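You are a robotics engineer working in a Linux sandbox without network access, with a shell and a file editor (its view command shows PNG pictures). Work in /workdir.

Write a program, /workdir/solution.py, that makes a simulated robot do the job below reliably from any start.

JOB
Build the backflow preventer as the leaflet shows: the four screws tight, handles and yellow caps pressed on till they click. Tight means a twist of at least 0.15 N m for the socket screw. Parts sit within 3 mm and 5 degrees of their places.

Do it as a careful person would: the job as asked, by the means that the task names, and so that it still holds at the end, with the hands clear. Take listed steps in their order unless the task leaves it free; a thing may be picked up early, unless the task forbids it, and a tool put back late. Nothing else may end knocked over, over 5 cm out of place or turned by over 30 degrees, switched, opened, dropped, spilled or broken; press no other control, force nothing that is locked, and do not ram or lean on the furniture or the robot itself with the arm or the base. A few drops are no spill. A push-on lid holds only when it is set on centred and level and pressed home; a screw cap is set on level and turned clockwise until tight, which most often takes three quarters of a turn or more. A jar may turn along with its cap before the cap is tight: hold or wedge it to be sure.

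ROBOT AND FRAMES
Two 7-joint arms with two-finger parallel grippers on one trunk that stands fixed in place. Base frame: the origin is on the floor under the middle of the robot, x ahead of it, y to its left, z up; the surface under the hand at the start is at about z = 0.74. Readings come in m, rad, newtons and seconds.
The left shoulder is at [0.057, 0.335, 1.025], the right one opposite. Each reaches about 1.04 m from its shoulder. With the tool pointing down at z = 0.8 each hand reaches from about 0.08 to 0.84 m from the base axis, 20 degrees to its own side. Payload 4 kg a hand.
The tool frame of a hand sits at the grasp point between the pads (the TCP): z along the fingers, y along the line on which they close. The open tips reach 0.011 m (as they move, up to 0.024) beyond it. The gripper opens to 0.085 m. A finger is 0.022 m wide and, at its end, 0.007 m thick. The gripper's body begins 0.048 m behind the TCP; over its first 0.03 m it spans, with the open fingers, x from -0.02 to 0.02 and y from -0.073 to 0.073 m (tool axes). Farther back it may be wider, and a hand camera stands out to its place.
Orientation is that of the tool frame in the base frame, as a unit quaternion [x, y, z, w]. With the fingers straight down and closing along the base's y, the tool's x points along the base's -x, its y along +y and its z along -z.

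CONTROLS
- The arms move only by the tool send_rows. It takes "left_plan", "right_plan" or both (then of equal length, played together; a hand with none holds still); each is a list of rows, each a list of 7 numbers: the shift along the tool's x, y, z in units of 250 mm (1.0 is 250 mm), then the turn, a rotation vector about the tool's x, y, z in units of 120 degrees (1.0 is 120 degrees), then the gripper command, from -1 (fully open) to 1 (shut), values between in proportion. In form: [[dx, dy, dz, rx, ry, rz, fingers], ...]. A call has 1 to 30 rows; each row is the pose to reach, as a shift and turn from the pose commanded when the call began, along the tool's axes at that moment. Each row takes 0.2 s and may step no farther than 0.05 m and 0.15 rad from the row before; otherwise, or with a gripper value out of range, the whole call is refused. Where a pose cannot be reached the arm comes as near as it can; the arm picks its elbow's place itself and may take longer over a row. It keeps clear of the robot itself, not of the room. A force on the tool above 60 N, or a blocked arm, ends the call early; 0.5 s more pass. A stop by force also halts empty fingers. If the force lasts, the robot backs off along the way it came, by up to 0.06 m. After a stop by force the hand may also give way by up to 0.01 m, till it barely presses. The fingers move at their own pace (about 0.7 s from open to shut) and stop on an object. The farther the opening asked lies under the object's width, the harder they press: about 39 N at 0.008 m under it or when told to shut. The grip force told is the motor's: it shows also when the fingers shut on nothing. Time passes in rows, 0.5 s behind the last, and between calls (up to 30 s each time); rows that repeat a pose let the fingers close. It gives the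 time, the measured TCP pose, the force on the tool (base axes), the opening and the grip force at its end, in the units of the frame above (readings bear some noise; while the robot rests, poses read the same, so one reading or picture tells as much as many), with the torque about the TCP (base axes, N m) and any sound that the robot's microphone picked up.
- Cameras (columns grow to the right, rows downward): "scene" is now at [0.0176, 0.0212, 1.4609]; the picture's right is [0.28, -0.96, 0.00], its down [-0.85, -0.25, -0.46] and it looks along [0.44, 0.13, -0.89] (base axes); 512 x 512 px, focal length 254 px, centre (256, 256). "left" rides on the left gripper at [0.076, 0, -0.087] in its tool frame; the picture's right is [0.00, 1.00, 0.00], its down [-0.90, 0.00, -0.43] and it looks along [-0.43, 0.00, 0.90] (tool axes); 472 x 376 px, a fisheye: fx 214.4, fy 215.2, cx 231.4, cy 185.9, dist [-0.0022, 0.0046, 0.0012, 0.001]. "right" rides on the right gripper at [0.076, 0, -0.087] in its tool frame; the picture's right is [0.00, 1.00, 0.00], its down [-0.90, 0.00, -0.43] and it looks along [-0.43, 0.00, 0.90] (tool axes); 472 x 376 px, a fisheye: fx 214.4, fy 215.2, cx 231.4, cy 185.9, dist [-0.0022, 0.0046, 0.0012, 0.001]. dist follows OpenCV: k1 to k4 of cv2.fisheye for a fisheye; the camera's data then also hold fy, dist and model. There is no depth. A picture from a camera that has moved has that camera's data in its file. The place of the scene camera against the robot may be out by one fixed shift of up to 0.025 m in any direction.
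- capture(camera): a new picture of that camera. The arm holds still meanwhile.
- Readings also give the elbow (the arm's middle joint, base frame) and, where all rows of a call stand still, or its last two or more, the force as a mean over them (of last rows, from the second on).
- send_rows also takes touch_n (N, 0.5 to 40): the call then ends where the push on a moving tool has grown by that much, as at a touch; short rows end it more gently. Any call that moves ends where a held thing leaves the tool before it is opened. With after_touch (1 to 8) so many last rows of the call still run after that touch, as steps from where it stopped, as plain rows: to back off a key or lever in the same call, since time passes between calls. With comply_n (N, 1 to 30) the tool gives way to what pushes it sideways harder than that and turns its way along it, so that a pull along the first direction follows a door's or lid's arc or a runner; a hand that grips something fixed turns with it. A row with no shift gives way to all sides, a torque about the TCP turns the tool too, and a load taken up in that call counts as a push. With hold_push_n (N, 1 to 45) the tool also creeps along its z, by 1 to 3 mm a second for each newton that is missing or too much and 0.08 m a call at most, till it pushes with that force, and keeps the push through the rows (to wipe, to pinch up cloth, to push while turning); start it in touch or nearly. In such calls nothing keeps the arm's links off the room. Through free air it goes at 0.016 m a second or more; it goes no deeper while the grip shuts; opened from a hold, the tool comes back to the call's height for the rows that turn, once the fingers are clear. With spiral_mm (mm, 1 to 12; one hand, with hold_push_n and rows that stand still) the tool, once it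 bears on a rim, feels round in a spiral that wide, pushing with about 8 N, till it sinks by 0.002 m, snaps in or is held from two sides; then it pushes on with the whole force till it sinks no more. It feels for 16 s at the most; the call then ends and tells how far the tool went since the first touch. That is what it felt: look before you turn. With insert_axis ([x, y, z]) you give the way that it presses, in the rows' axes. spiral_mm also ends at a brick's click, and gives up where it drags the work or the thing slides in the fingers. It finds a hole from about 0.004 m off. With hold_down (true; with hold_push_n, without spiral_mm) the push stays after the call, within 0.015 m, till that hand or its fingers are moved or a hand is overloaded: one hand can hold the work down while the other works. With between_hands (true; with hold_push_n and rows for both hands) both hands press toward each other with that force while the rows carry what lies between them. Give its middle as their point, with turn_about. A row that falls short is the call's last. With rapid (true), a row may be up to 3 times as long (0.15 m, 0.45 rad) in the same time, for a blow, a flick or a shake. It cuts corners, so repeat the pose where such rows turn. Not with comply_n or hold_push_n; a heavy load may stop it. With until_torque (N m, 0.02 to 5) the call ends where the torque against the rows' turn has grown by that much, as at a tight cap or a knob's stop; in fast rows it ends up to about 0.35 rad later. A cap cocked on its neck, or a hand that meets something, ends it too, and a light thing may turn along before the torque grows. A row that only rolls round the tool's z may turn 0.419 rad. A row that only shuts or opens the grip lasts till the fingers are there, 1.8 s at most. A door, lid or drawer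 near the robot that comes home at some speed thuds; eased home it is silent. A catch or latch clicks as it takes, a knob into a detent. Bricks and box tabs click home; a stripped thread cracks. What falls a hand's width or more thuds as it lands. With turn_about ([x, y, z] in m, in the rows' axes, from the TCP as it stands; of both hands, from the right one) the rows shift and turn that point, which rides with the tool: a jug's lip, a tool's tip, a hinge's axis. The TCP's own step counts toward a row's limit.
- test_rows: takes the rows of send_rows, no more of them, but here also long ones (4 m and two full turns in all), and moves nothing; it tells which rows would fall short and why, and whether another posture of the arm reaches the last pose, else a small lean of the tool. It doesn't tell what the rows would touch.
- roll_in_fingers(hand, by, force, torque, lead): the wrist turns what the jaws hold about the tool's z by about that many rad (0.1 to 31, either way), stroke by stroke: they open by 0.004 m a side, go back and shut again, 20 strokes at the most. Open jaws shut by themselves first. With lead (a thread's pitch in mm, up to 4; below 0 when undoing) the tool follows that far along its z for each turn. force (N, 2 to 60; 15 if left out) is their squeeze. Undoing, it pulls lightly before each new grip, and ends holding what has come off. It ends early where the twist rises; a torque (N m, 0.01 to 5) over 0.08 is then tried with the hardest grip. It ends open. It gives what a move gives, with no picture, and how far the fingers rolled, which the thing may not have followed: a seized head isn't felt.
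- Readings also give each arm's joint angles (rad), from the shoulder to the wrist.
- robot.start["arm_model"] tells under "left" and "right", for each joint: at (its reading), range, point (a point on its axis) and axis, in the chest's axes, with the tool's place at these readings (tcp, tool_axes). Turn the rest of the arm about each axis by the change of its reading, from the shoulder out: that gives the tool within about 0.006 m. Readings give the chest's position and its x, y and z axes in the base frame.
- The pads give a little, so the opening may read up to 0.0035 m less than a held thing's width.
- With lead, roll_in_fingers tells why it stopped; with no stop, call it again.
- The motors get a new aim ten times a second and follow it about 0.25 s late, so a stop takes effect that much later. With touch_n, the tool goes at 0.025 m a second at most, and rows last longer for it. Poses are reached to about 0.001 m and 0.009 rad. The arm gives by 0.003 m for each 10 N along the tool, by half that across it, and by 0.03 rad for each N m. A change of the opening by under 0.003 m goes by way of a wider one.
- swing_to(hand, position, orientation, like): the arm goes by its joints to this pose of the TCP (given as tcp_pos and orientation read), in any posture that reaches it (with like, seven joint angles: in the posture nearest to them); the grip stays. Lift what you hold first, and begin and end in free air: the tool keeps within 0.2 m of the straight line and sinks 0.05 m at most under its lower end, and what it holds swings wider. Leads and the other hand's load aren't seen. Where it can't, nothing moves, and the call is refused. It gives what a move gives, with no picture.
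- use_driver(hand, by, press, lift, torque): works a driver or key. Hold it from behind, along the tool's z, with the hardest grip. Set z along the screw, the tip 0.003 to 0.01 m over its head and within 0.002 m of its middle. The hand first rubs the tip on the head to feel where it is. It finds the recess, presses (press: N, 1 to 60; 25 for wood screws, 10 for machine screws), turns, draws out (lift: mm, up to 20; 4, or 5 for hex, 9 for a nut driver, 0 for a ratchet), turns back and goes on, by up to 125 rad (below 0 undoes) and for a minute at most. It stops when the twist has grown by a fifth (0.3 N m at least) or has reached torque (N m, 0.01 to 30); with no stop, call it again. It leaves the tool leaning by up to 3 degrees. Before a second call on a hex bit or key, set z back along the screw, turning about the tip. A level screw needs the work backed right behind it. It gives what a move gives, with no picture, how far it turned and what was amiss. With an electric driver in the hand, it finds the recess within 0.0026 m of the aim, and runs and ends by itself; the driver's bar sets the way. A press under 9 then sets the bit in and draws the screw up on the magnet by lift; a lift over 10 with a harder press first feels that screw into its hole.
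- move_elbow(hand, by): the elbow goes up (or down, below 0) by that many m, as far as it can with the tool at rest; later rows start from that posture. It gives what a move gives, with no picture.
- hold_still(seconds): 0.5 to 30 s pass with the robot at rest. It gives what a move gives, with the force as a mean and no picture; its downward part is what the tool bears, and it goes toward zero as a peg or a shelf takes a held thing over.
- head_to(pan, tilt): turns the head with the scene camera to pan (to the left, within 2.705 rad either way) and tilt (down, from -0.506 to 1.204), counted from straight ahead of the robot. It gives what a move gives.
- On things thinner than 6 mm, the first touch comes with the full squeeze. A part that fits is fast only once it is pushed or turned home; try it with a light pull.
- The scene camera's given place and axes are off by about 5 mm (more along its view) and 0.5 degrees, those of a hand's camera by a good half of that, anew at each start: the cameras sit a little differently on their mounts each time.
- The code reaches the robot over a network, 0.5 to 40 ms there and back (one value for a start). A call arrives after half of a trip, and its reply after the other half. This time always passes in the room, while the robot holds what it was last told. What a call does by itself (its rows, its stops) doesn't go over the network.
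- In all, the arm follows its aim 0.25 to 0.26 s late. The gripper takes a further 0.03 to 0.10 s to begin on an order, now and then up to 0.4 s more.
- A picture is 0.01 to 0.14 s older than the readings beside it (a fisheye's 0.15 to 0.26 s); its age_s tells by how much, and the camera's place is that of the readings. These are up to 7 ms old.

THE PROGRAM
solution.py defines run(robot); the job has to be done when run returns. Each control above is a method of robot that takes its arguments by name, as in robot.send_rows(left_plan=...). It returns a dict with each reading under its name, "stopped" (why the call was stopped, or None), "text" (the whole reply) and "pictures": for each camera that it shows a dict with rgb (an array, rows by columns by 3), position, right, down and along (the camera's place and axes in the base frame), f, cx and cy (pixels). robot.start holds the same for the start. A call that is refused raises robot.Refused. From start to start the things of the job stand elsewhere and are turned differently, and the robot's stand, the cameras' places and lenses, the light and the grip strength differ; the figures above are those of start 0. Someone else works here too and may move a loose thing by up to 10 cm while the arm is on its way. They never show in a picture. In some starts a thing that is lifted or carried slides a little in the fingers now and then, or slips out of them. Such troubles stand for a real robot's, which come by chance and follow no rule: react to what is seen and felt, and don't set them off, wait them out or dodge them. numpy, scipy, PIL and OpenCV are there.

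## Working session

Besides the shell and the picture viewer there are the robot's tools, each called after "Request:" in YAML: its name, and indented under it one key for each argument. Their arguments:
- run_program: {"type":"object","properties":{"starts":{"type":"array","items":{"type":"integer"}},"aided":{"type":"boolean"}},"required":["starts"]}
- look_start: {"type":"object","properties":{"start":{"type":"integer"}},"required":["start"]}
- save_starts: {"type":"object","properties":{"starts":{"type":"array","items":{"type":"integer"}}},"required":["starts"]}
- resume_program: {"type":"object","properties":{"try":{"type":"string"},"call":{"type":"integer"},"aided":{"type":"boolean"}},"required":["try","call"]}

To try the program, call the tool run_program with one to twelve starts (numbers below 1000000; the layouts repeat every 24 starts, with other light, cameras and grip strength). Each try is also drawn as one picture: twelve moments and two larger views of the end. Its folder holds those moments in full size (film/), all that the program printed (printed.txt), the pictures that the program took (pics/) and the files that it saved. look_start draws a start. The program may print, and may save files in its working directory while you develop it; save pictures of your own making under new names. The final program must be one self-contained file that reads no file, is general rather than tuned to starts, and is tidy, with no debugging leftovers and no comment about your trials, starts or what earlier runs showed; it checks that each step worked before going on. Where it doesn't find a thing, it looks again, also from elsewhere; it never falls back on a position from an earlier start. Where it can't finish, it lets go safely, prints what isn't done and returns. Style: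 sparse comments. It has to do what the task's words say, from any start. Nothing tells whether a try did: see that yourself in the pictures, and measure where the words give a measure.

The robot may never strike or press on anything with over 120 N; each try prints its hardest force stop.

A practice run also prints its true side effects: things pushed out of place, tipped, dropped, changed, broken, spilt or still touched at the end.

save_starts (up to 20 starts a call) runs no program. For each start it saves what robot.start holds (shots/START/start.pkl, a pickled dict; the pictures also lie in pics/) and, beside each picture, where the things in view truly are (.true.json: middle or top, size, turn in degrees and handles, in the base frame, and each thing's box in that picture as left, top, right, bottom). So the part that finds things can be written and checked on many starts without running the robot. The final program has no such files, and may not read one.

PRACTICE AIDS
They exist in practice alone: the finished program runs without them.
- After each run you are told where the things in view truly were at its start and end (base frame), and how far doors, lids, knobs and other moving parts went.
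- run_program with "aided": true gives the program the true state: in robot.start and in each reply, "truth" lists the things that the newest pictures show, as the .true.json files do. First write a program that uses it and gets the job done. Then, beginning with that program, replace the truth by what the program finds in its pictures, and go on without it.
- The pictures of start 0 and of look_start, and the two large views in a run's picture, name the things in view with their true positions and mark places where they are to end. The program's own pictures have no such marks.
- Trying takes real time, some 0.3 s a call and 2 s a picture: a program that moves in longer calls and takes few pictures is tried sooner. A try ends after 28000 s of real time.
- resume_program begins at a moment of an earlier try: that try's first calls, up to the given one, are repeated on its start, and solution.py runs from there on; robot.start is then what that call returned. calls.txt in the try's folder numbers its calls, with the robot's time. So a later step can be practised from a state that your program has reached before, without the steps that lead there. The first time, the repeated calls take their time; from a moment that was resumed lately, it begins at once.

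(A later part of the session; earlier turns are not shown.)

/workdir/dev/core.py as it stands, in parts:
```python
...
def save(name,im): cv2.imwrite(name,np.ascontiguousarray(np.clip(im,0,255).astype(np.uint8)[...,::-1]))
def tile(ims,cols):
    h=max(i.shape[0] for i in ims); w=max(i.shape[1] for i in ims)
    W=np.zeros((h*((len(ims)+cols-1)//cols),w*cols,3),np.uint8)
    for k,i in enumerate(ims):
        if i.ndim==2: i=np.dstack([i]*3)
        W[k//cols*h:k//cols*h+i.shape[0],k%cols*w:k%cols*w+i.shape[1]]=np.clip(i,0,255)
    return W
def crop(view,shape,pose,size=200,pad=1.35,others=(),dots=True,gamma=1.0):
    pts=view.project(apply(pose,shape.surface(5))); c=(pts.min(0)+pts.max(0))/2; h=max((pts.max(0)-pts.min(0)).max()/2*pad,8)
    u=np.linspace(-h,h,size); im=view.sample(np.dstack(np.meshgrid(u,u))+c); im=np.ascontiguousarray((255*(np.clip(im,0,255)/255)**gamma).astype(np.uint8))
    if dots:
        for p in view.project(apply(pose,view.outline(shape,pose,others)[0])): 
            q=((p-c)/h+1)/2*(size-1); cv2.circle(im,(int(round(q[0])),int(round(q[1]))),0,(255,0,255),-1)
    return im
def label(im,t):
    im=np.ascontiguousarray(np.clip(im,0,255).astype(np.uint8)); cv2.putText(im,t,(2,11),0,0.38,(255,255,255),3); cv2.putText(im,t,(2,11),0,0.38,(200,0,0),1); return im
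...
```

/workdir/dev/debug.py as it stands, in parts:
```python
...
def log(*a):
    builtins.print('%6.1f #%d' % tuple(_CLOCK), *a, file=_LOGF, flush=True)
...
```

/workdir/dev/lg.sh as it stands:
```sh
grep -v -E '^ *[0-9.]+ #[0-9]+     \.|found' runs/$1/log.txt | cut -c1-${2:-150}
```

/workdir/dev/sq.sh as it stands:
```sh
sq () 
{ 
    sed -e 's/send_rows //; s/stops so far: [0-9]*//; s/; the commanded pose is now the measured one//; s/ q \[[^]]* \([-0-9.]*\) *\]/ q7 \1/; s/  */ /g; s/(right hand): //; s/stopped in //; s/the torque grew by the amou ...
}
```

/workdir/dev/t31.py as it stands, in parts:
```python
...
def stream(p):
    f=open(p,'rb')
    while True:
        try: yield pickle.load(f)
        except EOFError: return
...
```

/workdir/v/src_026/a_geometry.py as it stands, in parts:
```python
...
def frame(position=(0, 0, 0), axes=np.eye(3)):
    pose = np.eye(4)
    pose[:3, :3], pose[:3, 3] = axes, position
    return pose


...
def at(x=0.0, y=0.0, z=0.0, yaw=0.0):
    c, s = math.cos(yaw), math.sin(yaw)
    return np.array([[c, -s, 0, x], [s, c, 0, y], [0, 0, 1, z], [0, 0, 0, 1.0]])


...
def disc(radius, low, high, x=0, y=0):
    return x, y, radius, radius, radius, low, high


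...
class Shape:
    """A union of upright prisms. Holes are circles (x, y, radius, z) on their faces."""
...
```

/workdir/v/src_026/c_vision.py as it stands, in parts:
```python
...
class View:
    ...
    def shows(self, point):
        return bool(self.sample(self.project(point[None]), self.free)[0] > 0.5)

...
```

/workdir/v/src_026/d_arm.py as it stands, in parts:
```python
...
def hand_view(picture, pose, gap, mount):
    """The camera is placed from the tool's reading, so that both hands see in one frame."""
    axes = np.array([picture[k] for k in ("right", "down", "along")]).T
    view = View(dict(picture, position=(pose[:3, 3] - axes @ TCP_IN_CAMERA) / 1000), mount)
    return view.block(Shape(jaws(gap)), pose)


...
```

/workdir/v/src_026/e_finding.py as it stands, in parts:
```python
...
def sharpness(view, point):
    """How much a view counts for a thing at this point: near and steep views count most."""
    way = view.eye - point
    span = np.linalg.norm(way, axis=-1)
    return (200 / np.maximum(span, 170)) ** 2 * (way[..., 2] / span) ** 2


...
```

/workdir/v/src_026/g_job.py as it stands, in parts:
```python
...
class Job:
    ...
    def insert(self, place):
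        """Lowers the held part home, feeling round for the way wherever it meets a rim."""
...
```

```bash
cd /workdir; . dev/sq.sh; w(){ echo "== $1"; awk -v a=$2 -v b=$3 '$1>=a && $1<=b' runs/026_start$1/log.txt | grep -v "found" | sq | sed 's/ T \[[^]]*\] q7 [-0-9.]*//' | cut -c1-${4:-150}; }; w 16 348 362; w 17 1315 1326; w 21 296 307;  w 23 1046 1056; w 24 298 311
```

```text
== 16
 348.6 #196 . l 2 [662. 83.3 915.1] gap 27.7 grip 0.1 F [0.1, 0.4, -0.1] 
 350.0 #197 . l 4 [543.6 66.5 913.7] gap 27.7 grip 0.1 F [0.1, 0.1, 0.5]
 352.3 #198 . l 9 [539.5 64.5 838. ] gap 27.7 grip 0.1 F [-0.2, -0.2, -0.6] 
 352.3 #199 . capture left
 352.3 #199 close look 0.65 [ 0.21 -0.02] -0.0
 355.2 #200 . l 10 {'touch_n': 5} [542.5 64.4 790.5] gap 27.7 grip 0.0 F [0.6, 0.2, -0.6] 
 356.0 #201 . l 1 [540.9 66.1 788.3] gap 27.7 grip 0.0 F [-0.1, -0.5, 0.4] 
 356.7 #202 . l 1 [541. 66.1 788.5] gap 27.7 grip 0.0 F [-0.3, -0.4, -0.1] 
 357.4 #203 . l 1 [542.1 65.7 788.3] gap 27.7 grip 0.0 F [-0.6, 0.6, -0.5] 
 358.6 #204 . l 1 [542.1 65.7 788.3] gap 12.9 grip 41.2 F [0.5, 0.2, -0.5] 
 358.6 #205 . capture left
 358.6 #205 in hand screw perp -0.6 [ 1.75 -3.43] -3.2 deg score 0.38 0.50 gap 12.9
 360.9 #206 . l 7 [540.9 65.8 832.8] gap 0.1 grip 33.2 F [0.5, -0.9, 0.2] row 7 (left hand): the held thing left the tool
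 360.9 #206 TROUBLE the left arm was stopped: row 7 (left hand): the held thing left the tool
== 17
1316.2 #660 . l 10 {'touch_n': 5} [416.5 71.8 769.1] gap 30.3 grip 0.0 F [-0.1, 0.6, 0.5] 
1316.9 #661 . l 1 [415.4 69.3 769.2] gap 30.3 grip 0.0 F [-0.7, 0.4, -0.1] 
1318.0 #662 . l 1 [415.4 69.3 769.1] gap 15.6 grip 30.9 F [0.3, 0.7, -0.4] 
1318.0 #663 . capture left
1318.0 #663 in hand cap perp -0.6 [ 0.57 -1.88] 0.9 deg score 0.53 0.57 gap 15.6
1320.2 #664 . l 7 [416.7 69.5 818.7] gap 15.6 grip 31.0 F [-0.2, -0.2, -0.2] 
1322.0 #665 . l 6 [414.3 68.5 919.4] gap 15.6 grip 30.9 F [-0.1, 0.3, -0.1] 
1324.7 #666 . l 9 [546. 182.7 921. ] gap 0.0 grip 25.0 F [0.0, 0.7, -0.4] heard: thud | row 9 (left hand): the held thing left the tool
1324.7 #666 TROUBLE the left arm was stopped: row 9 (left hand): the held thing left the tool
1324.7 #666 PLAN cap right cost 1.3 tilt 0.00 w 16+14 [-203.32 97.31 -60. ] -> [-50. 0. -3.]
== 21
 296.5 #165 . r 1 [271.4 224.3 761.5] gap 70.2 grip 0.0 F [-1.2, 0.7, 0.1] 
 298.2 #166 . r 1 [271.4 224.5 761.8] gap 56.1 grip 38.2 F [-0.4, -1.0, 3.0] 
 298.2 #167 . capture right
 298.2 #167 in hand cover perp 0.7 [-0.28 1.55] -0.7 deg score 0.57 0.63 gap 56.1
 300.5 #168 . r 7 [271.2 225.3 811.3] gap 56.1 grip 38.5 F [0.3, 1.0, -1.6]
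 302.3 #169 . r 6 [272.2 226.6 911.3] gap 56.1 grip 38.0 F [0.3, 1.0, -1.4] 
 304.4 #170 . r 8 [493.3 42.4 909.9] gap 56.1 grip 38.7 F [-0.1, 0.3, -0.5] 
 305.9 #171 . r 6 [496. 37.4 873.3] gap 0.0 grip 31.1 F [-0.2, 0.8, -0.7] row 5 the held thing left the tool
 305.9 #171 TROUBLE the right arm was stopped: row 5 the held thing left the tool
== 23
1047.0 #469 . l 10 {'touch_n': 5} [660.8 -54.8 768.4] gap 31.3 grip 0.1 F [-0.3, -0.1, -1.3] 
1048.1 #470 . l 1 [661.3 -55.2 770.1] gap 17.6 grip 40.1 F [-0.1, -0.3, 1.6] 
1048.1 #471 . capture left
1048.1 #471 in hand handle perp -0.1 [ 0.51 -0.93] 1.3 deg score 0.50 0.50 gap 17.6
1050.2 #472 . l 7 [655.9 -49.8 817.3] gap 17.6 grip 39.8 F [-1.6, -0.9, -0.2] 
1052.0 #473 . l 6 [655.9 -50.1 918.7] gap 17.6 grip 39.4 F [0.4, 0.2, -0.7] 
1054.1 #474 . l 8 [579.9 259.7 919.5] gap 0.1 grip 32.4 F [1.0, -0.4, 0.6] 
1054.9 #475 . l 8 [580.2 259.8 918.7] gap 0.1 grip 32.4 F [-0.5, 0.2, 0.2] row 2 (left hand): the held thing left the tool
1054.9 #475 TROUBLE the left arm was stopped: row 2 (left hand): the held thing left the tool
1054.9 #475 PLAN handle right cost 20.4 tilt 0.60 w 18+14 [ 15.7 -266.01 -60. ] -> [-210. 100. -60.]
== 24
 299.4 #164 . r 10 {'touch_n': 5} [259.3 379.4 762.2] gap 70.2 grip 0.1 F [0.5, 1.2, -0.1] 
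 300.1 #165 . r 1 [260.4 379.6 762.2] gap 70.2 grip 0.0 F [-0.2, 0.1, 0.0] 
 301.5 #166 . r 1 [260.8 379.6 762.4] gap 56.0 grip 35.5 F [0.2, -0.1, 0.1] 
 301.5 #167 . capture right
 301.5 #167 in hand cover perp -0.9 [ 0.28 -1.96] -0.7 deg score 0.55 0.70 gap 56.0
 303.8 #168 . r 7 [262.2 371.9 811.7] gap 56.0 grip 35.6 F [-0.3, 0.1, -0.3] 
 305.5 #169 . r 6 [261.9 372.7 911.8] gap 56.0 grip 35.0 F [0.0, 0.2, -1.8] 
 307.9 #170 . r 9 [494.6 139.4 912.7] gap 56.0 grip 34.7 F [-0.7, 1.7, -0.8] 
 309.7 #171 . r 6 [495.3 138.2 864.5] gap 44.7 grip 0.1 F [0.7, -0.9, 1.2] 
 309.7 #171 TROUBLE the cover slipped out
 310.4 #172 . r 3 [495. 138.7 864.7] gap 0.0 grip 24.0 F [-0.2, 0.0, 0.9] row 1 the held thing left the tool
 310.4 #172 GAVE UP the right arm was stopped: row 1 the held thing left the tool
```

```bash
cd /workdir; . dev/sq.sh; ls runs/026_start17 runs/026_start17/film; bash dev/lg.sh 026_start17 120 | awk '$1>1320' | grep -v push | sed 's/  */ /g'; grep found runs/026_start17/log.txt | awk '$1>1320' | sed 's/  */ /g'; bash dev/lg.sh 026_start23 120 | awk '$1>1054 && $1<1240' | grep -v push | sed 's/  */ /g'; grep found runs/026_start23/log.txt | awk '$1>1020' | grep handle| sed 's/  */ /g'; cat dev/t31.py | head -20
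```

```text
runs/026_start17:
calls.pkl
calls.txt
film
film.png
log.txt
pics
printed.txt
solution.py

runs/026_start17/film:
00_0s.png
01_40s.png
02_89s.png
03_164s.png
04_257s.png
05_351s.png
06_546s.png
07_773s.png
08_960s.png
09_1122s.png
10_1380s.png
11_1567s.png
1324.7 #666 TROUBLE the left arm was stopped: stopped in row 9 (left hand): the held thing left the tool; the commanded 
1324.7 #666 PLAN cap right cost 1.3 tilt 0.00 w 16+14 [-203.32 97.31 -60. ] -> [-50. 0. -3.]
1339.7 #670 close look 0.65 [0.61 0.01] 0.0
1347.5 #677 in hand cap perp 0.4 [ 3.08 -3.58] -3.7 deg score 0.54 0.57 gap 15.6
1356.1 #682 in hand cap perp 0.3 [-0.83 1.67] 1.4 deg score 0.48 0.46 gap 15.6
1393.2 #710 TROUBLE the cap does not go in
1400.5 #714 in hand cap perp -0.1 [-2.26 2.97] 8.1 deg score 0.54 0.62 gap 15.6
1410.2 #719 PLAN cap right cost 0.3 tilt 0.00 w 16+14 [ 8.53 -269.58 -60. ] -> [-50. 0. -3.]
1418.2 #722 close look 0.65 [0.13 0.07] -0.0
1422.6 #726 in hand cap perp 0.4 [ 1.71 -1.81] -3.9 deg score 0.49 0.54 gap 15.5
1432.1 #731 in hand cap perp 0.1 [-1.09 1.67] 2.4 deg score 0.49 0.54 gap 15.5
1470.5 #760 TROUBLE the cap does not go in
1478.2 #764 in hand cap perp -0.7 [-1.08 0.41] 1.9 deg score 0.45 0.50 gap 15.5
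1488.3 #769 PLAN cap right cost 0.3 tilt 0.00 w 16+14 [-202.71 97.32 -60. ] -> [-50. 0. -3.]
1496.1 #772 close look 0.68 [-0.29 0.8 ] -0.0
1501.0 #776 in hand cap perp -0.4 [-1.86 2.02] 8.8 deg score 0.52 0.56 gap 15.4
1509.3 #781 in hand cap perp 0.1 [-0.91 1.51] 2.0 deg score 0.51 0.52 gap 15.4
1523.3 #793 inspect cap 0.63 [ 0.25 -0.01 0.17] -0.0 deg
1523.3 #793 PLAN cap right cost 0.3 tilt 0.00 w 16+14 [ 8.65 -269.51 -60. ] -> [ 0. -90. -3.]
1530.8 #797 close look 0.67 [ 0.67 -0.95] 0.0
1536.4 #802 in hand cap perp -0.2 [-0.86 0.88] 1.6 deg score 0.53 0.54 gap 15.7
1545.1 #807 in hand cap perp -1.3 [-5.65 5.79] 16.0 deg score 0.40 0.73 gap 15.7
1560.9 #820 inspect cap 0.64 [-1.59 -0.72 -2.53] 0.0 deg
1560.9 #820 TROUBLE no cap was found
1560.9 #820 GAVE UP no cap was found
1054.9 #475 TROUBLE the left arm was stopped: stopped in row 2 (left hand): the held thing left the tool; the commanded 
1054.9 #475 PLAN handle right cost 20.4 tilt 0.60 w 18+14 [ 15.7 -266.01 -60. ] -> [-210. 100. -60.]
1089.0 #479 close look 0.76 [-0.91 0.19] 0.3
1092.9 #482 in hand handle perp 0.1 [ 0.28 -0.15] -3.3 deg score 0.59 0.57 gap 18.5
1106.1 #488 in hand handle perp -0.3 [-0.65 0.33] 0.0 deg score 0.50 0.49 gap 17.9
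1114.0 #492 PLAN handle left cost 1.3 tilt 0.00 w 18+14 [-210. 100. -60.] -> [ 0. 130. -3.]
1127.9 #498 close look 0.57 [0.32 0.14] -6.2
1134.2 #504 in hand handle perp -0.3 [ 0.92 -1.85] 1.3 deg score 0.48 0.49 gap 17.7
1143.2 #510 in hand handle perp 0.4 [-0.4 1.21] -2.6 deg score 0.41 0.44 gap 17.7
1157.5 #522 inspect handle 0.59 [-0.4 1.89 2.61] -0.5 deg
1176.0 #539 PLAN handle left cost 13.2 tilt 0.45 w 18+14 [-148.77 142.39 -60. ] -> [ 0. -130. -3.]
1216.0 #544 close look 0.20 [-4.16 -4.82] 0.2
1216.0 #544 TROUBLE the handle is not where it was
1157.5 #522 TROUBLE no handle was found
1176.0 #539 found handle 0.28 [469.31 161.29 740. ] 159
1238.5 #562 TROUBLE no handle was found
1238.5 #562 GAVE UP no handle was found
from core import *
def stream(p):
    f=open(p,'rb')
    while True:
        try: yield pickle.load(f)
        except EOFError: return
if __name__=='__main__':
  a=cv2.imread('v/a.png')[...,::-1]
  caps=[r for n,k,r in stream('runs/025_start1/calls.pkl') if n=='capture' and k['camera']=='left']
  c7=[r for n,k,r in stream('runs/025_start7/calls.pkl') if n=='capture'][-1]
  p=caps[-6]['pictures']['left']['rgb']; q=list(c7['pictures'].values())[0]['rgb']
  save('v/b.png',np.vstack([a,tile([cv2.resize(p[130:330,130:330],(400,400),interpolation=cv2.INTER_CUBIC),cv2.resize(q[100:300,130:330],(400,400),interpolation=cv2.INTER_CUBIC)],2)]))
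```

```bash
cd /workdir; export OMP_NUM_THREADS=1 OPENBLAS_NUM_THREADS=1; cat > dev/runs.py <<'E'
from t31 import *
import re
def mounts(run):
    l=[x for x in open(f'/workdir/runs/{run}/log.txt') if 'calibrated' in x][0]
    g=[np.array(a.split(),float) for a in re.findall(r'\[([^\]]*)\]',l)]; yaw=float(re.search(r'\] ([-0-9.]+) \[',l).group(1))
    b=at(*g[0][:2],800,np.radians(yaw)); return b,[m/[1,1,1,1e3,1e3,1e3] for m in g[1:]]
def shots(run,t0=0,t1=1e9):
    b,ms=mounts(run); M={}; last=None; out=[]; now=0
    for n,k,r in stream(f'/workdir/runs/{run}/calls.pkl'):
        if isinstance(r,str): continue
        now=r.get('time',now)
        if 'left_tcp_pos' in r: last=r
        if n=='capture' and k['camera']!='scene':
            sd=k['camera']
            if sd not in M: M[sd]=ms[len(M)]
            if t0<=now<=t1:
                P=frame(1000*np.array(last[sd+'_tcp_pos']),Rotation.from_quat(last[sd+'_orientation']).as_matrix())
                v=hand_view(r['pictures'][sd],P,1000*last[sd+'_finger_gap'],M[sd]); v.t=now; v.tool=P; v.side=sd; v.truth=r.get('truth',()); v.gap=1000*last[sd+'_finger_gap']; out.append(v)
    return b,out
def spot(v,p,half=35,size=200):
    return crop(v,Shape([disc(half,0,1)]),at(*p),size,1.0,dots=False)
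E
cat > dev/u5.py <<'E'
from runs import *
ims=[]
for run,t0,t1,p in (('026_start17',1300,1600,(454,310,748)),('026_start23',1150,1240,(457,147,749)),('026_start16',400,500,(543,50,745))):
    b,V=shots(run,t0,t1); p=np.array(p,float)
    V=sorted(V,key=lambda v:-sharpness(v,p)*v.shows(p))[:5]
    ims+=[label(spot(v,p),'%.0f'%v.t) for v in V]
    print([t for v in V for t in v.truth if np.linalg.norm(np.array(t['centre'])*1000-p)<5][:1])
save('v/u1.png',tile(ims,5))
r=[r for n,k,r in stream('runs/026_start12/calls.pkl') if not isinstance(r,str) and 'snap' in r['text']][0]; print({k:v for k,v in r.items() if 'left' not in k and 'right' not in k and k not in('text','truth')})
E
timeout 500 python3 dev/u5.py
```

```text
[{'name': 'test cap', 'centre': [0.454, 0.31, 0.748], 'size': [0.016, 0.016, 0.016], 'yaw': 132.0, 'tilt': 0, 'foot_top_z': [0.74, 0.756]}]
[{'name': 'wing handle', 'centre': [0.457, 0.147, 0.749], 'size': [0.054, 0.018, 0.019], 'yaw': 49.0, 'tilt': 88, 'foot_top_z': [0.74, 0.758]}]
[{'name': 'socket screw', 'centre': [0.543, 0.05, 0.745], 'size': [0.013, 0.013, 0.033], 'yaw': -27.0, 'tilt': 82, 'foot_top_z': [0.735, 0.755]}]
{'stopped': None, 'time': 1017.1, 'chest position': [-0.0001, 0.0001, 1.0248], 'chest axes': [[1.0, 0.0, 0.0002], [0.0, 1.0, 0.0], [-0.0002, 0.0, 1.0]], 'head pan, tilt': [0.276, 1.047], 'heard': 'snap', 'pictures': {}}
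```

View /workdir/v/u1.png

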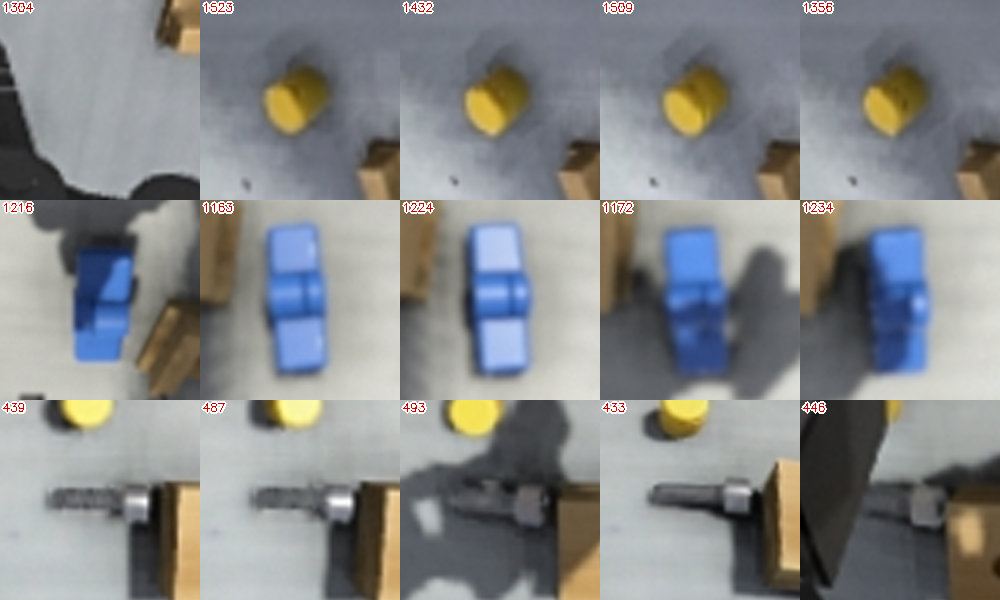

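```bash
cd /workdir; . dev/sq.sh; for s in 12 13 15 16 17 19 21 23 24 26 33 34; do echo -n "$s: $(grep -E 'gap 1[23]\.[0-9] grip [1-9][0-9]' runs/026_start$s/log.txt | head -1 | grep -o 'grip [0-9.]*') $(date -r runs/026_start$s/log.txt +%H:%M); "; done; echo; k(){ echo "== $1"; bash dev/lg.sh 026_start$1 170 | awk -v a=$2 -v b=$3 '$1>=a && $1<=b' | sed 's/  */ /g; s/^ *[0-9.]* //' ; }; k 15 1103 1330 | cut -c1-110; k 17 1124 1191; k 24 1036 1072; k 26 1225 1298
```

```text
12: grip 44.6 22:24; 13: grip 34.7 22:24; 15: grip 22.4 22:58; 16: grip 40.3 22:07; 17: grip 31.2 22:32; 19: grip 35.0 22:25; 21: grip 39.0 22:29; 23: grip 40.0 22:28; 24: grip 36.1 22:30; 26: grip 31.5 22:29; 33: grip 32.9 22:28; 34: grip 31.5 22:05; 
== 15
#522 twist 0.23 False
#523 by hand False (-136.0, 0.808)
#523 KEY left cost 0.0 tilt 0.00
#528 close look 0.78 [ 0.29 -0.01] 0.0
#529 bar [-0.01 -0.11 0.07] [581.54 199.85 750. ]
#533 in hand key [-0.81 1.39] 0.7 deg
#538 in hand key [-0.78 1.51] -0.4 deg
#541 key [ 0.38 -0.04 -1.09] [-0.85 0.58 -4.1 ] [-0.7 -3. 2.1] False 1.28 0.9
#545 key [-0. 0.12 7.9 ] [-0. -0.8 4.5] [-0.1 -2.6 -5.9] False 1.28 0.77
#549 key [ 0.8 -1.47 10.1 ] [-1.81 1.79 8.11] [-0.6 -2.2 0.3] False 1.27 0.84
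#553 key [ 1.26 -0.48 7.1 ] [-0.31 0.59 6.5 ] [ 0.2 -0.9 1.8] True 0.38 0.02
#555 key tight (-11.0, 0.808)
#559 in hand key [-4.39 8.38] -5.6 deg
#562 key [ 0.27 -0.1 10.8 ] [-1.75 -0.02 7.81] [ 1.2 3.4 -2.9] False 1.27 0.81
#566 key [ 0.02 -0.57 7.8 ] [-1.1 0.67 5.4 ] [ 0. -1.3 2.9] False 1.28 0.8
#570 key [ 1.14 -0.53 9.5 ] [-1.26 2.28 6.91] [0.7 2.3 0.1] False 1.28 0.83
#574 key [-0.28 0.56 7.9 ] [0.56 0.06 6.2 ] [ 0.8 -0.6 2.1] True 0.40 0.03
#576 key tight (-18.0, 0.808)
#580 in hand key [-5.49 6.16] -12.0 deg
#583 key [ 0.36 -0.84 6.2 ] [ 0.19 -0.33 6.1 ] [-0.1 0.5 1. ] True 0.20 0.0
#585 key tight (64.0, 0.808)
#589 in hand key [-6.15 7.97] -6.3 deg
#592 key [ 1.53 0.52 10.6 ] [-0.09 -2.1 10.5 ] [-1. -1.1 4.4] False 1.31 -0.02
#596 key [ 2.7 -1.71 10.11] [-1.11 -0.64 9.8 ] [-0.2 -0.2 5. ] False 1.30 0.01
#600 key [ 2.19 -0.32 9.9 ] [ 2.25 -0.44 9.91] [-1.2 0.5 4.7] False 1.30 0.01
#604 key [ 2.82 -1.66 9.91] [ 1.44 -0.57 9.6 ] [0.1 0.5 3.5] False 1.31 0.02
#608 key [ 2.11 -0.99 9.51] [1.87 0. 9.51] [0.7 1.2 4.4] False 1.30 -0.05
#612 key [-0.92 0.38 8.4 ] [-1.75 2.36 6.31] [ 0.1 -0.5 -0.3] False 1.31 0.0
#616 key [0.1 0.51 4.8 ] [-0.2 0.46 4.4 ] [1.1 0.4 3.5] False 1.30 0.28
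#620 key [-0.84 -0.46 5.3 ] [0.26 0.48 4.5 ] [-1.3 1.3 3.3] False 1.30 0.27
#624 key [ 0. -1.03 5.6 ] [ 0.76 -0.62 4.8 ] [-0.4 2.2 0.3] False 1.30 0.3
#628 key [ 1.43 -0.22 6.6 ] [0.97 0.02 4.6 ] [-3.4 0.1 -0.6] False 1.30 0.3
#632 key [ 1.79 -0.52 4.6 ] [ 1.55 -2.51 3.8 ] [-2.6 -4.1 3.1] False 1.27 1.01
#636 key [0.74 2.07 8.7 ] [ 1.85 -0.82 5.9 ] [-0.2 -2.2 -0.8] False 1.27 0.88
#640 key [1.15 0.42 8.3 ] [-0.5 0.27 5.2 ] [-1.3 -1.5 0. ] True 1.26 0.56
#642 key tight (-165.0, 0.808)
#643 GAVE UP the left arm was stopped: stopped in row 4 (left hand): the held thing left the tool; the command
#643 PLAN handle left cost 0.5 tilt 0.00 w 18+14 [-253.69 -222.21 -60. ] -> [ 0. 130. -3.]
== 17
#540 twist 0.23 False
#541 by hand False (98.0, 0.808)
#541 KEY left cost 0.0 tilt 0.00
#546 close look 0.77 [-0.19 -0.54] 0.0
#547 bar [ 1.63 -0.08 0.04] [577.6 349.88 750. ]
#551 in hand key [-3.48 4.11] -3.5 deg
#556 in hand key [-2.7 2.66] -2.8 deg
#559 key [-0.07 -0.01 0.4 ] [ 0.18 0.61 -2.7 ] [-0.6 0.6 -0.3] True 0.29 -0.02
#561 key tight (127.0, 0.808)
#565 in hand key [-2.04 1.96] -1.7 deg
#568 key [ 0.6 0.18 -0.8 ] [ 0.06 -0.48 -3.8 ] [ 1.6 -0.3 -2.5] False 1.28 0.86
#574 in hand key [-2.96 4.41] -2.1 deg
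#576 push 31.6 [-1.27 1.18] [-0.9 0.4 -0.7] 
#577 push 29.7 [-0.31 0.25] [-0.9 0.1 -0.4] 
#578 push 8.9 [ 0.56 -0.98] [-0.7 0.3 0.8] 
#579 push 6.3 [0.04 0.01] [-0.2 0.2 -0.1] 
#580 push 0.4 [1.63 0.76] [-0.2 -0.1 0.2] 
#583 GAVE UP the left arm fell short
#583 PLAN handle left cost 0.5 tilt 0.00 w 18+14 [-158.19 -59.49 -60. ] -> [ 0. -130. -3.]
== 24
#463 twist 0.23 False
#464 by hand False (26.0, 0.808)
#464 KEY left cost 0.0 tilt 0.00
#469 close look 0.76 [ 0.27 -0.3 ] 0.1
#470 bar [0.29 0.05 0.05] [498.52 356.11 750. ]
#474 in hand key [-0.31 0.62] 0.5 deg
#479 in hand key [0.17 0.28] -0.5 deg
#482 key [ 0.2 0.27 -4.4 ] [ 0.38 -0.65 -5.7 ] [-1.4 -0.3 -0.1] True 0.81 0.82
#484 key tight (-128.0, 0.808)
#488 GAVE UP the key slipped out
#488 PLAN handle right cost 1.3 tilt 0.00 w 18+14 [-218.54 -76.08 -60. ] -> [ 0. -130. -3.]
== 26
#492 twist 0.23 True
#493 by hand True (130.0, 0.808)
#493 KEY left cost 3.7 tilt 0.60
#499 close look 0.80 [-0.03 -1.3 ] 0.0
#500 bar [-0.19 0.8 0.37] [758.34 226.74 750. ]
#504 in hand key [-2.22 6.49] -2.4 deg
#509 in hand key [-1.25 4.69] 0.2 deg
#512 key [-0.29 -0.78 0.8 ] [-0.24 1.51 -0.33] [-0.8 0.9 1.8] False 1.30 0.02
#516 key [ 0.49 -0.67 0.71] [-0.8 0.94 -3.12] [ 0. -0.6 -0.8] True 0.91 0.03
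#518 key tight (-96.0, 0.808)
#522 in hand key [-2.53 1.83] -2.0 deg
#525 key [-0.65 -0.3 -0.11] [ 0.99 -0.24 -2.8 ] [ 1.3 -3.6 -1.5] False 1.27 0.92
#529 key [ 0.06 0.05 -3.69] [-0.79 0.86 -5.03] [ 0.1 -2.4 0.2] False 1.25 1.45
#531 GAVE UP the left arm was stopped: stopped in row 4 (left hand): the arm was blocked; the commanded pose is now the measured one
```

```bash
cd /workdir; for s in 12 13 15 17 19 21 23 24 26 33; do echo -n "$s $(grep -E 'gap 1[23]\.[0-9] grip [1-9][0-9]' runs/026_start$s/log.txt | head -1 | grep -o 'grip [0-9.]*'): "; grep -E "until_torque': 0.(23|1)\}|by hand|snug" runs/026_start$s/log.txt | python3 -c "
import sys,re
o=''
for l in sys.stdin:
    if 'by hand' in l or 'snug' in l: o+='(%s)| '%re.search(r'\(([-0-9]*)',l).group(1) if '(' in l else '(?)| '; continue
    t=-float(re.search(r'T \[[^,]*,[^,]*,([^\]]*)\]',l).group(1)); st=re.search(r'stopped in row (\d)',l)
    o+=('%d'%round(-t*100))+('*'+st.group(1) if st else '')+' '
print(o)"; done; . dev/sq.sh;  awk '$1>=1130 && $1<=1137' runs/026_start15/log.txt | sq | cut -c1-130 | tail -3; python3 - <<'E'
import sys; sys.path.insert(0,'dev')
from t31 import *
n=0
for name,k,r in stream('runs/026_start15/calls.pkl'):
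    if k.get('until_torque',0)>0.25:
        P=np.array(k['left_plan']); print(bool(r['stopped']),r['left_ft_torque'][2],'first row turn',P[0,3:6]*120,'second',P[1,3:6]*120); n+=1
        if n>8: break
E
```

```text
12 grip 44.6: 1 -6*4 (-15)| -2*4 (-20)| -1 -3*4 (-23)| 0 5 -4*2 (-32)| -12*4 (-44)| 2 -1*3 (-151)| -4*3 (-57)| -6*2 (-45)| -6*2 (-53)| 
13 grip 34.7: 1 -8*4 (88)| 0 7 -7*2 (112)| -1 1 -2*2 (154)| -1 0 -2*2 (-179)| 2 -4*2 (57)| -2*4 (86)| 11 -5*2 (127)| -7*4 (157)| -5*2 (56)| 
15 grip 22.4: 3 0 -3*4 (5)| 0 0 -6*3 (-9)| 2 -1 1*2 (89)| -2 0 -5*2 (-124)| 7 2 7 (-4)| 2 6 2 (-17)| 9 9 7 (68)| 5 2 6 (-136)| 
17 grip 31.2: -1 -2 2*3 (159)| -3 -1 6*3 (107)| -1 -4 -3*4 (-41)| -1 0 -1*3 (132)| 0 11 13 (131)| 6 4 7 (77)| 8 8 9 (-59)| 11 5 0 (98)| 
19 grip 35.0: 3 5 1*2 (152)| 0 3 -5*3 (51)| -1 2 -8*2 (-90)| -4 4 -2*2 (-75)| 12 -6*3 (116)| -4*4 (23)| 6 2 -2*3 (-122)| -4*4 (-104)| 3*3 (114)| 
21 grip 39.0: 0 0 -3*4 (-138)| 1 0 0*2 (-165)| -4 1 -6*3 (47)| 2 2 -2*3 (-62)| 0*4 (-172)| -5*3 (172)| 11 -7*2 (11)| -7*4 (-89)| -4*2 (-176)| 
23 grip 40.0: 0 0 -1*3 (0)| 3 3 -4*2 (-131)| -2 3 -5*2 (-14)| -3 1 -6*3 (-89)| 0*3 (-21)| -3*3 (-158)| -2*3 (-26)| 15 -6*2 (-123)| -1*3 (-26)| 
24 grip 36.1: 0 -3 -1*3 (-77)| -4 -1 -7*3 (-174)| 0 0 -6*3 (-70)| -4 0 -3*3 (52)| -2 -1 7 (-105)| 14*3 (171)| 11 2 8 (-98)| 6 6 7 (26)| 
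26 grip 31.5: -1 -3*4 (-40)| 3 -10*2 (-68)| 1 -1*2 (-54)| -3 2*4 (143)| -4*3 (-71)| 6 5 -3 (-87)| -2 5 2 (-88)| -5*2 (130)| 
33 grip 32.9: 0 1 -4*3 (-27)| -1 4 -4*3 (-141)| 0 -5*4 (173)| 1 -4*4 (-162)| 11 -4*2 (-57)| -2*4 (-170)| -2*4 (150)| 10 4 -3*4 (157)| -3*3 (-56)| 
1132.9 #542 . l 4 [525.8 49.5 936.5] gap 22.4 grip 23.2 F [0.3, -3.0, -15.5] T [-0.04, -0.02, 0.66] q7 0.27 
1135.5 #543 . l 10 [528.1 48.3 954.5] gap 15.8 grip 21.9 F [-0.4, -0.7, -0.4] T [-0.02, -0.01, 0.01] q7 -0.76 
1136.8 #544 . l 9 {'touch_n': 4} [526.8 47.9 946.5] gap 15.8 grip 22.2 F [1.3, 0.1, 0.8] T [0.01, -0.02, 0.04] q7 -0.79 row 3 (lef
False 0.9 first row turn [-0.21 -0.46 -0.1 ] second [-0.23 -0.46  5.22]
False 0.77 first row turn [-0.22 -0.11  0.02] second [-0.23 -0.12  5.34]
False 0.84 first row turn [ 0.25 -0.32 -0.21] second [ 0.23 -0.34  5.11]
True 0.02 first row turn [-0.1  -0.34  0.48] second [-0.11 -0.34  5.8 ]
False 0.81 first row turn [ 0.23 -0.23 -0.2 ] second [ 0.22 -0.25  5.12]
False 0.8 first row turn [ 0.11  0.   -0.09] second [ 0.11 -0.01  5.23]
False 0.83 first row turn [ 0.34 -0.11 -0.43] second [ 0.34 -0.14  4.89]
True 0.03 first row turn [0.   0.   0.03] second [-0.   -0.01  5.35]
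True 0.0 first row turn [ 0.13 -0.21  0.35] second [ 0.12 -0.22  5.67]
```

```bash
cd /workdir; . dev/sq.sh; w(){ echo "== $1"; awk -v a=$2 -v b=$3 '$1>=a && $1<=b' runs/026_start$1/log.txt | grep -v "found" | sq | sed 's/ T \[[^]]*\] q7 [-0-9.]*//' | cut -c1-${4:-130}; }; w 24 1120 1135;  w 24 1320 1335; w 34 440 464; w 33 1300 1318; cat > dev/u5.py <<'E'
from runs import *
ims=[]
for run,ts in (('026_start24',(1130,1415)),('026_start34',(455,)),('026_start33',(1312,1318))):
    b,V=shots(run,0,2000)
    for t in ts:
        v=[v for v in V if v.t<=t][-1]; ims.append(label(v.rgb,'%s %.0f'%(run,v.t)))
save('v/u1.png',tile(ims,3))
E
python3 dev/u5.py
```

```text
== 24
1123.1 #518 . l 10 [444.2 59.2 821.4] gap 67.1 grip 0.0 F [-0.1, -0.2, -0.2] 
1123.1 #519 . capture left
1123.1 #519 close look 0.45 [-0.26 -0.07] -0.0
1126.0 #520 . l 10 {'touch_n': 5} [443.8 58.9 770.7] gap 67.1 grip 0.1 F [-0.4, 0.1, -0.5] 
1126.7 #521 . l 1 [444. 59.1 772. ] gap 67.1 grip 0.0 F [-0.6, -0.5, -0.6] 
1128.1 #522 . l 1 [444.1 59.3 772.2] gap 53.8 grip 36.2 F [0.1, 0.4, 0.0] 
1128.1 #523 . capture left
1128.1 #523 in hand handle perp -0.4 [-4.76 6.03] 8.6 deg score 0.27 0.32 gap 53.8
1130.2 #524 . l 7 [443. 59.5 822.3] gap 53.8 grip 35.7 F [0.9, -0.5, -0.1] 
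1132.1 #525 . l 6 [442.3 59.2 922.1] gap 53.8 grip 35.7 F [0.9, -0.7, 0.3] 
1134.0 #526 . l 6 [473.6 169. 932.4] gap 53.8 grip 35.9 F [3.4, -11.6, 0.5] | row 6 (left hand): the arm was blocked (hand on some
1134.0 #526 TROUBLE the left arm was stopped: row 6 (left hand): the arm was blocked (hand on something outside)
== 24
1320.5 #637 . r 4 [418. 117.2 914.9] gap 29.7 grip 0.0 F [-0.2, -0.4, 0.1] 
1323.2 #638 . r 11 [416.7 116. 816.1] gap 29.7 grip 0.1 F [-0.2, 0.1, -0.2] 
1323.2 #639 . capture right
1323.2 #639 close look 0.52 [-0.69 1.77] 0.0
1326.2 #640 . r 11 {'touch_n': 5} [430.1 125.8 768.6] gap 29.7 grip 0.1 F [0.1, 0.3, 0.0] 
1327.2 #641 . r 1 [430.1 125.8 768.6] gap 15.6 grip 35.9 F [0.5, 0.0, -0.3] 
1327.2 #642 . capture right
1327.2 #642 in hand cap perp 2.2 [-19. 30.64] 7.6 deg score 0.06 0.00 gap 15.6
1329.4 #643 . r 7 [415.7 118.1 816. ] gap 15.6 grip 35.4 F [-0.1, 1.0, -0.3] 
1331.3 #644 . r 6 [415.9 118.2 918.7] gap 15.6 grip 36.3 F [0.2, -0.4, 0.1] 
1334.1 #645 . r 9 [473. 190.9 918.4] gap 15.6 grip 35.9 F [-4.7, -5.5, 1.8] | row 9 the arm was blocked (hand on something outside
1334.1 #645 TROUBLE the right arm was stopped: row 9 the arm was blocked (hand on something outside)
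== 34
 440.1 #256 . l 10 [476.6 98.9 893. ] gap 19.7 grip 0.0 F [0.2, 0.1, 0.1] 
 440.1 #257 . capture left
 440.1 #257 inspect screw 0.81 [-0.27 0.16 -0.09] 0.0 deg
 440.1 #257 PLAN screw right cost 6.3 tilt 0.00 w 13+14 [ 65.06 -271.43 -60. ] -> [-18. -58. -1.]
 443.4 #258 . l 2 [476.6 97.7 914.9] gap 19.7 grip 0.0 F [-0.2, -0.8, 0.1] 
 446.9 #259 . l 15 [ 400.7 581. 1000.9] gap 19.7 grip 0.1 F [-0.1, -0.3, -0.4] 
 449.7 #260 . r 11 [ 562.6 -232.3 915.6] gap 27.3 grip 0.1 F [-1.0, 0.1, -0.7] 
 452.0 #261 . r 9 [ 557.1 -229.7 843.3] gap 26.9 grip 0.1 F [-2.5, 1.4, 7.3] 
 452.0 #262 . capture right
 452.0 #262 close look 0.69 [0.02 0.17] -0.0
 453.2 #263 . r 11 {'touch_n': 5} [ 557.1 -229.8 843.4] gap 26.9 grip 0.1 F [0.0, 0.3, 0.4] row 2 the force on the tool changed by
 455.0 #264 . r 6 [ 557.5 -228.6 871.9] gap 26.8 grip 0.1 F [0.6, -0.2, 0.2] 
 455.0 #264 TROUBLE something is in the fingers' way
 456.1 #265 . r 3 [ 558.1 -229.6 915.8] gap 26.8 grip 0.0 F [0.5, -0.2, -0.8] 
 456.1 #265 PLAN screw right cost 9.7 tilt 0.45 w 13+14 [ 65.08 -271.26 -60. ] -> [-18. -58. -1.]
 459.8 #266 . r 4 [ 539.8 -251.7 914.8] gap 26.8 grip 0.0 F [-0.2, 0.2, 0.3] 
 462.6 #267 . r 9 [ 550. -257.2 846.9] gap 31.2 grip 7.2 F [6.6, -5.3, 21.8] 
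 462.6 #267 TROUBLE the right arm fell short
 463.9 #268 . r 4 [ 544.9 -251.6 900.9] gap 27.2 grip 0.1 F [0.8, 0.7, -0.1] 
 463.9 #268 GAVE UP the right arm fell short
== 33
1300.8 #609 . l 18 [508.4 -89.9 913.9] gap 0.0 grip 26.3 F [0.6, -0.1, -0.9] 
1302.6 #610 . move_elbow l 0 {'by': 0.04046455769562203} [508.5 -90.3 914.1] gap 0.0 grip 26.5 F [-0.2, 0.9, 0.8] 
1305.6 #611 . l 12 [505.1 -92.4 805.6] gap 0.0 grip 26.5 F [-1.3, -0.1, -0.7] 
1305.6 #612 . capture left
1305.6 #612 close look 0.68 [-0.89 -0.33] -0.0
1308.5 #613 . l 10 {'touch_n': 5} [544.6 -85.2 779.5] gap 0.0 grip 25.8 F [0.7, 0.1, 0.2] 
1310.0 #614 . l 5 {'touch_n': 4} [544.2 -85. 778. ] gap 0.0 grip 26.6 F [0.6, 0.4, 3.8]
1314.5 #615 . l 16 [ 505.7 -106.7 774.8] gap 0.0 grip 26.3 F [0.4, -0.5, 0.9] 
1315.3 #616 . l 1 [ 505.5 -107.5 781.3] gap 0.0 grip 26.4 F [-0.8, -0.5, -1.0] 
1317.4 #617 . l 8 [ 464.4 -113.7 807.8] gap 0.0 grip 26.7 F [0.1, 0.4, -0.1] 
1317.4 #618 . capture left
1317.4 #618 dragged 0.33 [-38.97 -22.5 0. ] [-8.39 6.13]
1317.4 #618 TROUBLE no hand can take a cap to its place
```

View /workdir/v/u1.png

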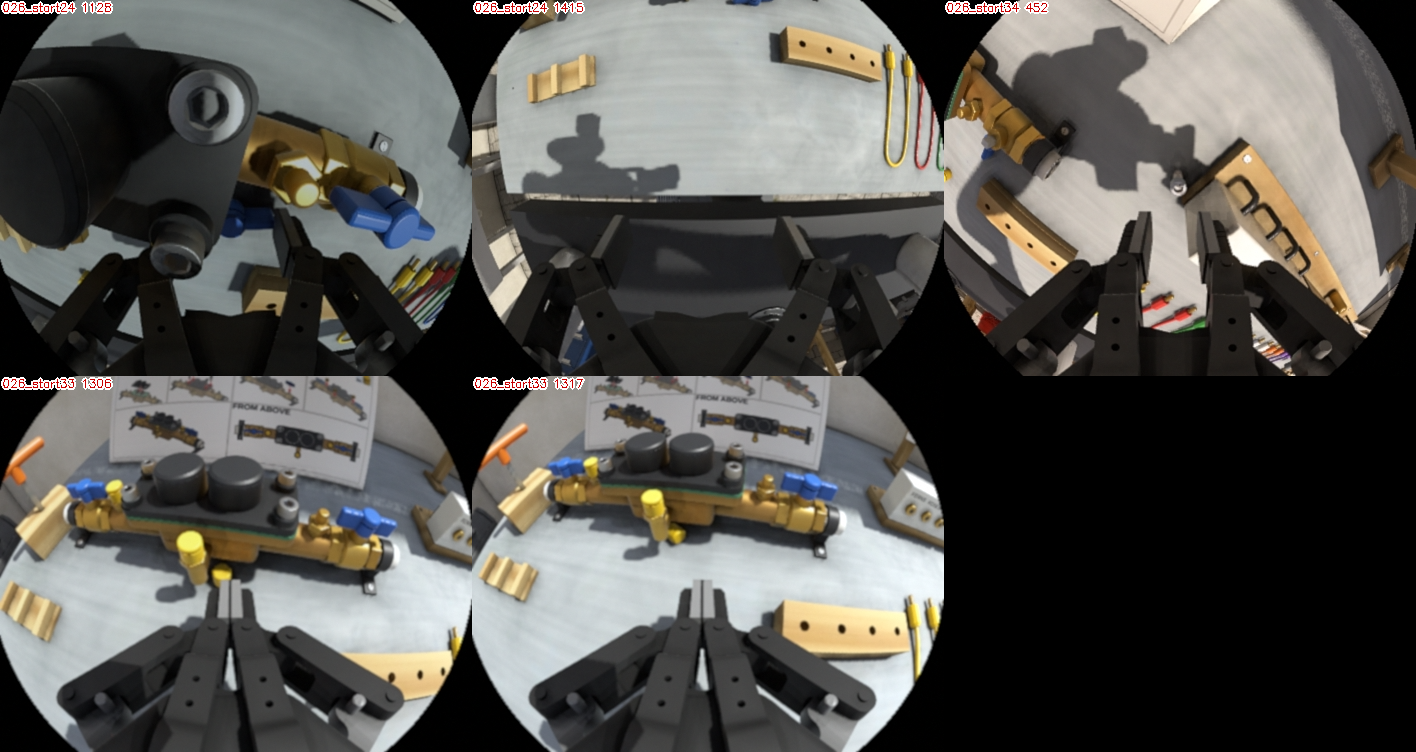

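```bash
cd /workdir; python3 -c "import mujoco" 2>&1 | tail -1; cat > dev/u6.py <<'E'
import re,glob,numpy as np
rows=[]
for f in sorted(glob.glob('runs/026_*/log.txt')):
    cur=None
    for l in open(f):
        if 'PLAN' in l: cur=dict(f=f[14:16],k=l.split()[3],t=l.split()[0],h=[],p=[],ins=None,tilt=l.split()[8]); rows.append(cur)
        if 'KEY' in l or 'HEAD' in l: cur=None
        if cur is None: continue
        m=re.search(r'in hand \w+ perp ([-0-9.]+) \[([^\]]*)\] ([-0-9.]+) deg score ([0-9.]+) ([0-9.]+) gap ([0-9.]+)',l)
        if m: cur['h'].append([float(m.group(1)),*map(float,m.group(2).split()),*map(float,m.groups()[2:])])
        m=re.search(r'push ([-0-9.]+)',l)
        if m: cur['p'].append(float(m.group(1)))
        m=re.search(r'inspect \w+ ([0-9.]+) \[([^\]]*)\] ([-0-9.]+)',l)
        if m: cur['ins']=[float(m.group(1)),*map(float,m.group(2).split())]
for k in 'seat poppet gasket cover screw handle cap'.split():
    R=[r for r in rows if r['k']==k and len(r['h'])>1]
    H=np.array([r['h'][1] for r in R]); I=np.array([r['ins'] for r in R if r['ins']])
    print(k,len(R),'perp sd %.1f pitch sd %.1f'%(H[:,0].std(),H[:,3].std()),'score',np.percentile(H[:,4],[0,10,50]).round(2),'pushes',np.bincount([min(len(r['p']),9) for r in R]),'insp score',np.percentile(I[:,0],[0,10,50]).round(2),'z',np.percentile(I[:,3],[0,10,50,90,100]).round(1))
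    for r in R:
        h=r['h'][1]
        if abs(h[0])>1.1 or h[5]-h[4]>0.15 or (len(r['p'])>5 and r['f'] not in('15','12','17','21')): print('   ',r['f'],r['t'],r['tilt'],r['h'][0][:6],'->',h[:6],len(r['p']),r['p'][-1:],r['ins'])
E
python3 dev/u6.py
```

```text
seat 24 perp sd 0.5 pitch sd 4.1 score [0.02 0.34 0.51] pushes [ 0  0 10  8  0  1  1  2  0  2] insp score [0.74 0.77 0.92] z [-2.8 -1.4 -0.3  0.3  0.5]
    13 95.4 0.00 [-0.0, -0.16, 0.17, -0.8, 0.64, 0.64] -> [-0.8, -1.43, 0.61, 4.0, 0.4, 0.44] 7 [0.1] [0.85, -0.29, -0.23, -0.05]
    13 157.7 0.00 [-0.3, -0.54, 0.29, -1.4, 0.53, 0.54] -> [-0.1, -0.44, 0.45, -2.1, 0.41, 0.45] 7 [0.0] [0.79, -0.36, -0.41, -0.05]
    23 163.0 0.15 [-0.7, -0.35, -0.65, -1.1, 0.47, 0.55] -> [1.5, -1.41, 4.66, -19.6, 0.24, 0.52] 16 [-1.0] [0.93, -0.94, 1.35, -1.42]
poppet 24 perp sd 0.2 pitch sd 2.4 score [0.35 0.43 0.5 ] pushes [ 0  0 23  1] insp score [0.51 0.67 0.76] z [-14.2  -3.5  -1.9  -0.8  -0.4]
gasket 12 perp sd 0.2 pitch sd 0.3 score [0.42 0.61 0.72] pushes [ 0  0 11  1] insp score [0.69 0.7  0.74] z [-1.3 -0.3  0.5  0.8  0.9]
    26 358.4 0.60 [-0.2, -0.02, -0.24, 0.0, 0.69, 0.69] -> [-0.1, -2.88, 3.87, 0.3, 0.42, 0.73] 2 [5.0] [0.75, -0.23, 0.44, 0.46]
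cover 10 perp sd 0.5 pitch sd 0.4 score [0.58 0.61 0.66] pushes [0 0 8 2] insp score [0.28 0.39 0.66] z [-0.5 -0.5  0.4  0.8  1. ]
screw 47 perp sd 0.3 pitch sd 1.1 score [0.   0.   0.33] pushes [ 1  0 44  0  1  1] insp score [0.18 0.48 0.7 ] z [-7.  -2.8  0.4  4.2  8.2]
    13 394.0 0.00 [-0.8, -0.87, -0.12, -4.9, 0.28, 0.49] -> [-1.0, -1.28, 0.09, -0.2, 0.13, 0.46] 2 [0.4] [0.42, -0.52, -0.19, -0.51]
    13 428.7 0.00 [-0.9, 0.07, -1.71, -2.4, 0.28, 0.48] -> [-0.8, -2.03, 1.47, -0.3, 0.15, 0.4] 2 [0.3] [0.62, -0.1, -0.08, 1.26]
    13 463.5 0.00 [-0.6, -0.15, -0.81, -1.8, 0.52, 0.62] -> [-0.5, -1.3, 0.92, -0.6, 0.3, 0.45] 2 [0.3] [0.65, -0.63, -0.11, 0.21]
    19 317.6 0.00 [-0.6, -0.98, 0.31, -2.4, 0.51, 0.57] -> [-1.1, 4.05, -7.61, -2.6, 0.16, 0.34] 2 [0.3] [0.6, -0.09, -0.04, 1.03]
handle 30 perp sd 0.6 pitch sd 4.5 score [0.17 0.41 0.52] pushes [ 7  0 15  4  0  0  0  0  0  4] insp score [0.55 0.58 0.66] z [-15.3  -1.4   0.    1.5   2.8]
    19 1083.4 0.00 [-0.0, 0.12, -0.18, 0.8, 0.52, 0.52] -> [-1.5, -2.82, 1.37, -3.1, 0.47, 0.58] 2 [-2.6] [0.67, -0.17, -0.13, -0.21]
    21 1099.3 0.00 [0.3, 2.1, -2.54, 1.5, 0.61, 0.61] -> [-1.3, 0.25, -2.51, 5.2, 0.17, 0.23] 2 [-0.1] [0.6, -0.1, 1.74, 0.28]
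    24 1147.8 0.00 [-1.2, -6.21, 6.75, 9.6, 0.3, 0.3] -> [-1.3, -6.99, 7.63, 8.5, 0.46, 0.43] 0 [] None
    24 1208.3 0.00 [-1.1, -5.1, 5.38, 10.1, 0.36, 0.35] -> [-1.2, -7.15, 8.04, 8.3, 0.41, 0.39] 0 [] None
cap 38 perp sd 0.5 pitch sd 5.4 score [0.25 0.32 0.42] pushes [ 2  0 23  3  1  0  0  0  0  9] insp score [0.29 0.47 0.64] z [-9.6 -7.9 -0.   5.5 14.4]
    17 1523.3 0.00 [-0.2, -0.86, 0.88, 1.6, 0.53, 0.54] -> [-1.3, -5.65, 5.79, 16.0, 0.4, 0.73] 3 [0.3] [0.64, -1.59, -0.72, -2.53]
    19 1197.5 0.45 [-0.1, 1.21, -1.85, -0.9, 0.48, 0.5] -> [-1.7, 2.69, -6.74, 9.4, 0.46, 0.53] 0 [] None
    21 1255.5 0.00 [0.4, -2.02, 3.56, 14.6, 0.52, 0.52] -> [0.5, -3.78, 6.17, 17.0, 0.45, 0.65] 2 [0.9] [0.96, -2.58, -4.52, -9.63]
    21 1335.0 0.30 [0.3, 2.16, -2.59, 3.8, 0.58, 0.55] -> [1.0, -7.45, 12.25, 9.4, 0.31, 0.47] 2 [0.1] [0.52, -2.29, 0.13, -8.43]
    23 1331.4 0.45 [-0.5, -1.45, 1.11, -4.3, 0.72, 0.69] -> [0.7, 7.98, -10.09, -3.7, 0.37, 0.57] 2 [1.0] [0.84, 0.32, -1.86, 10.68]
```

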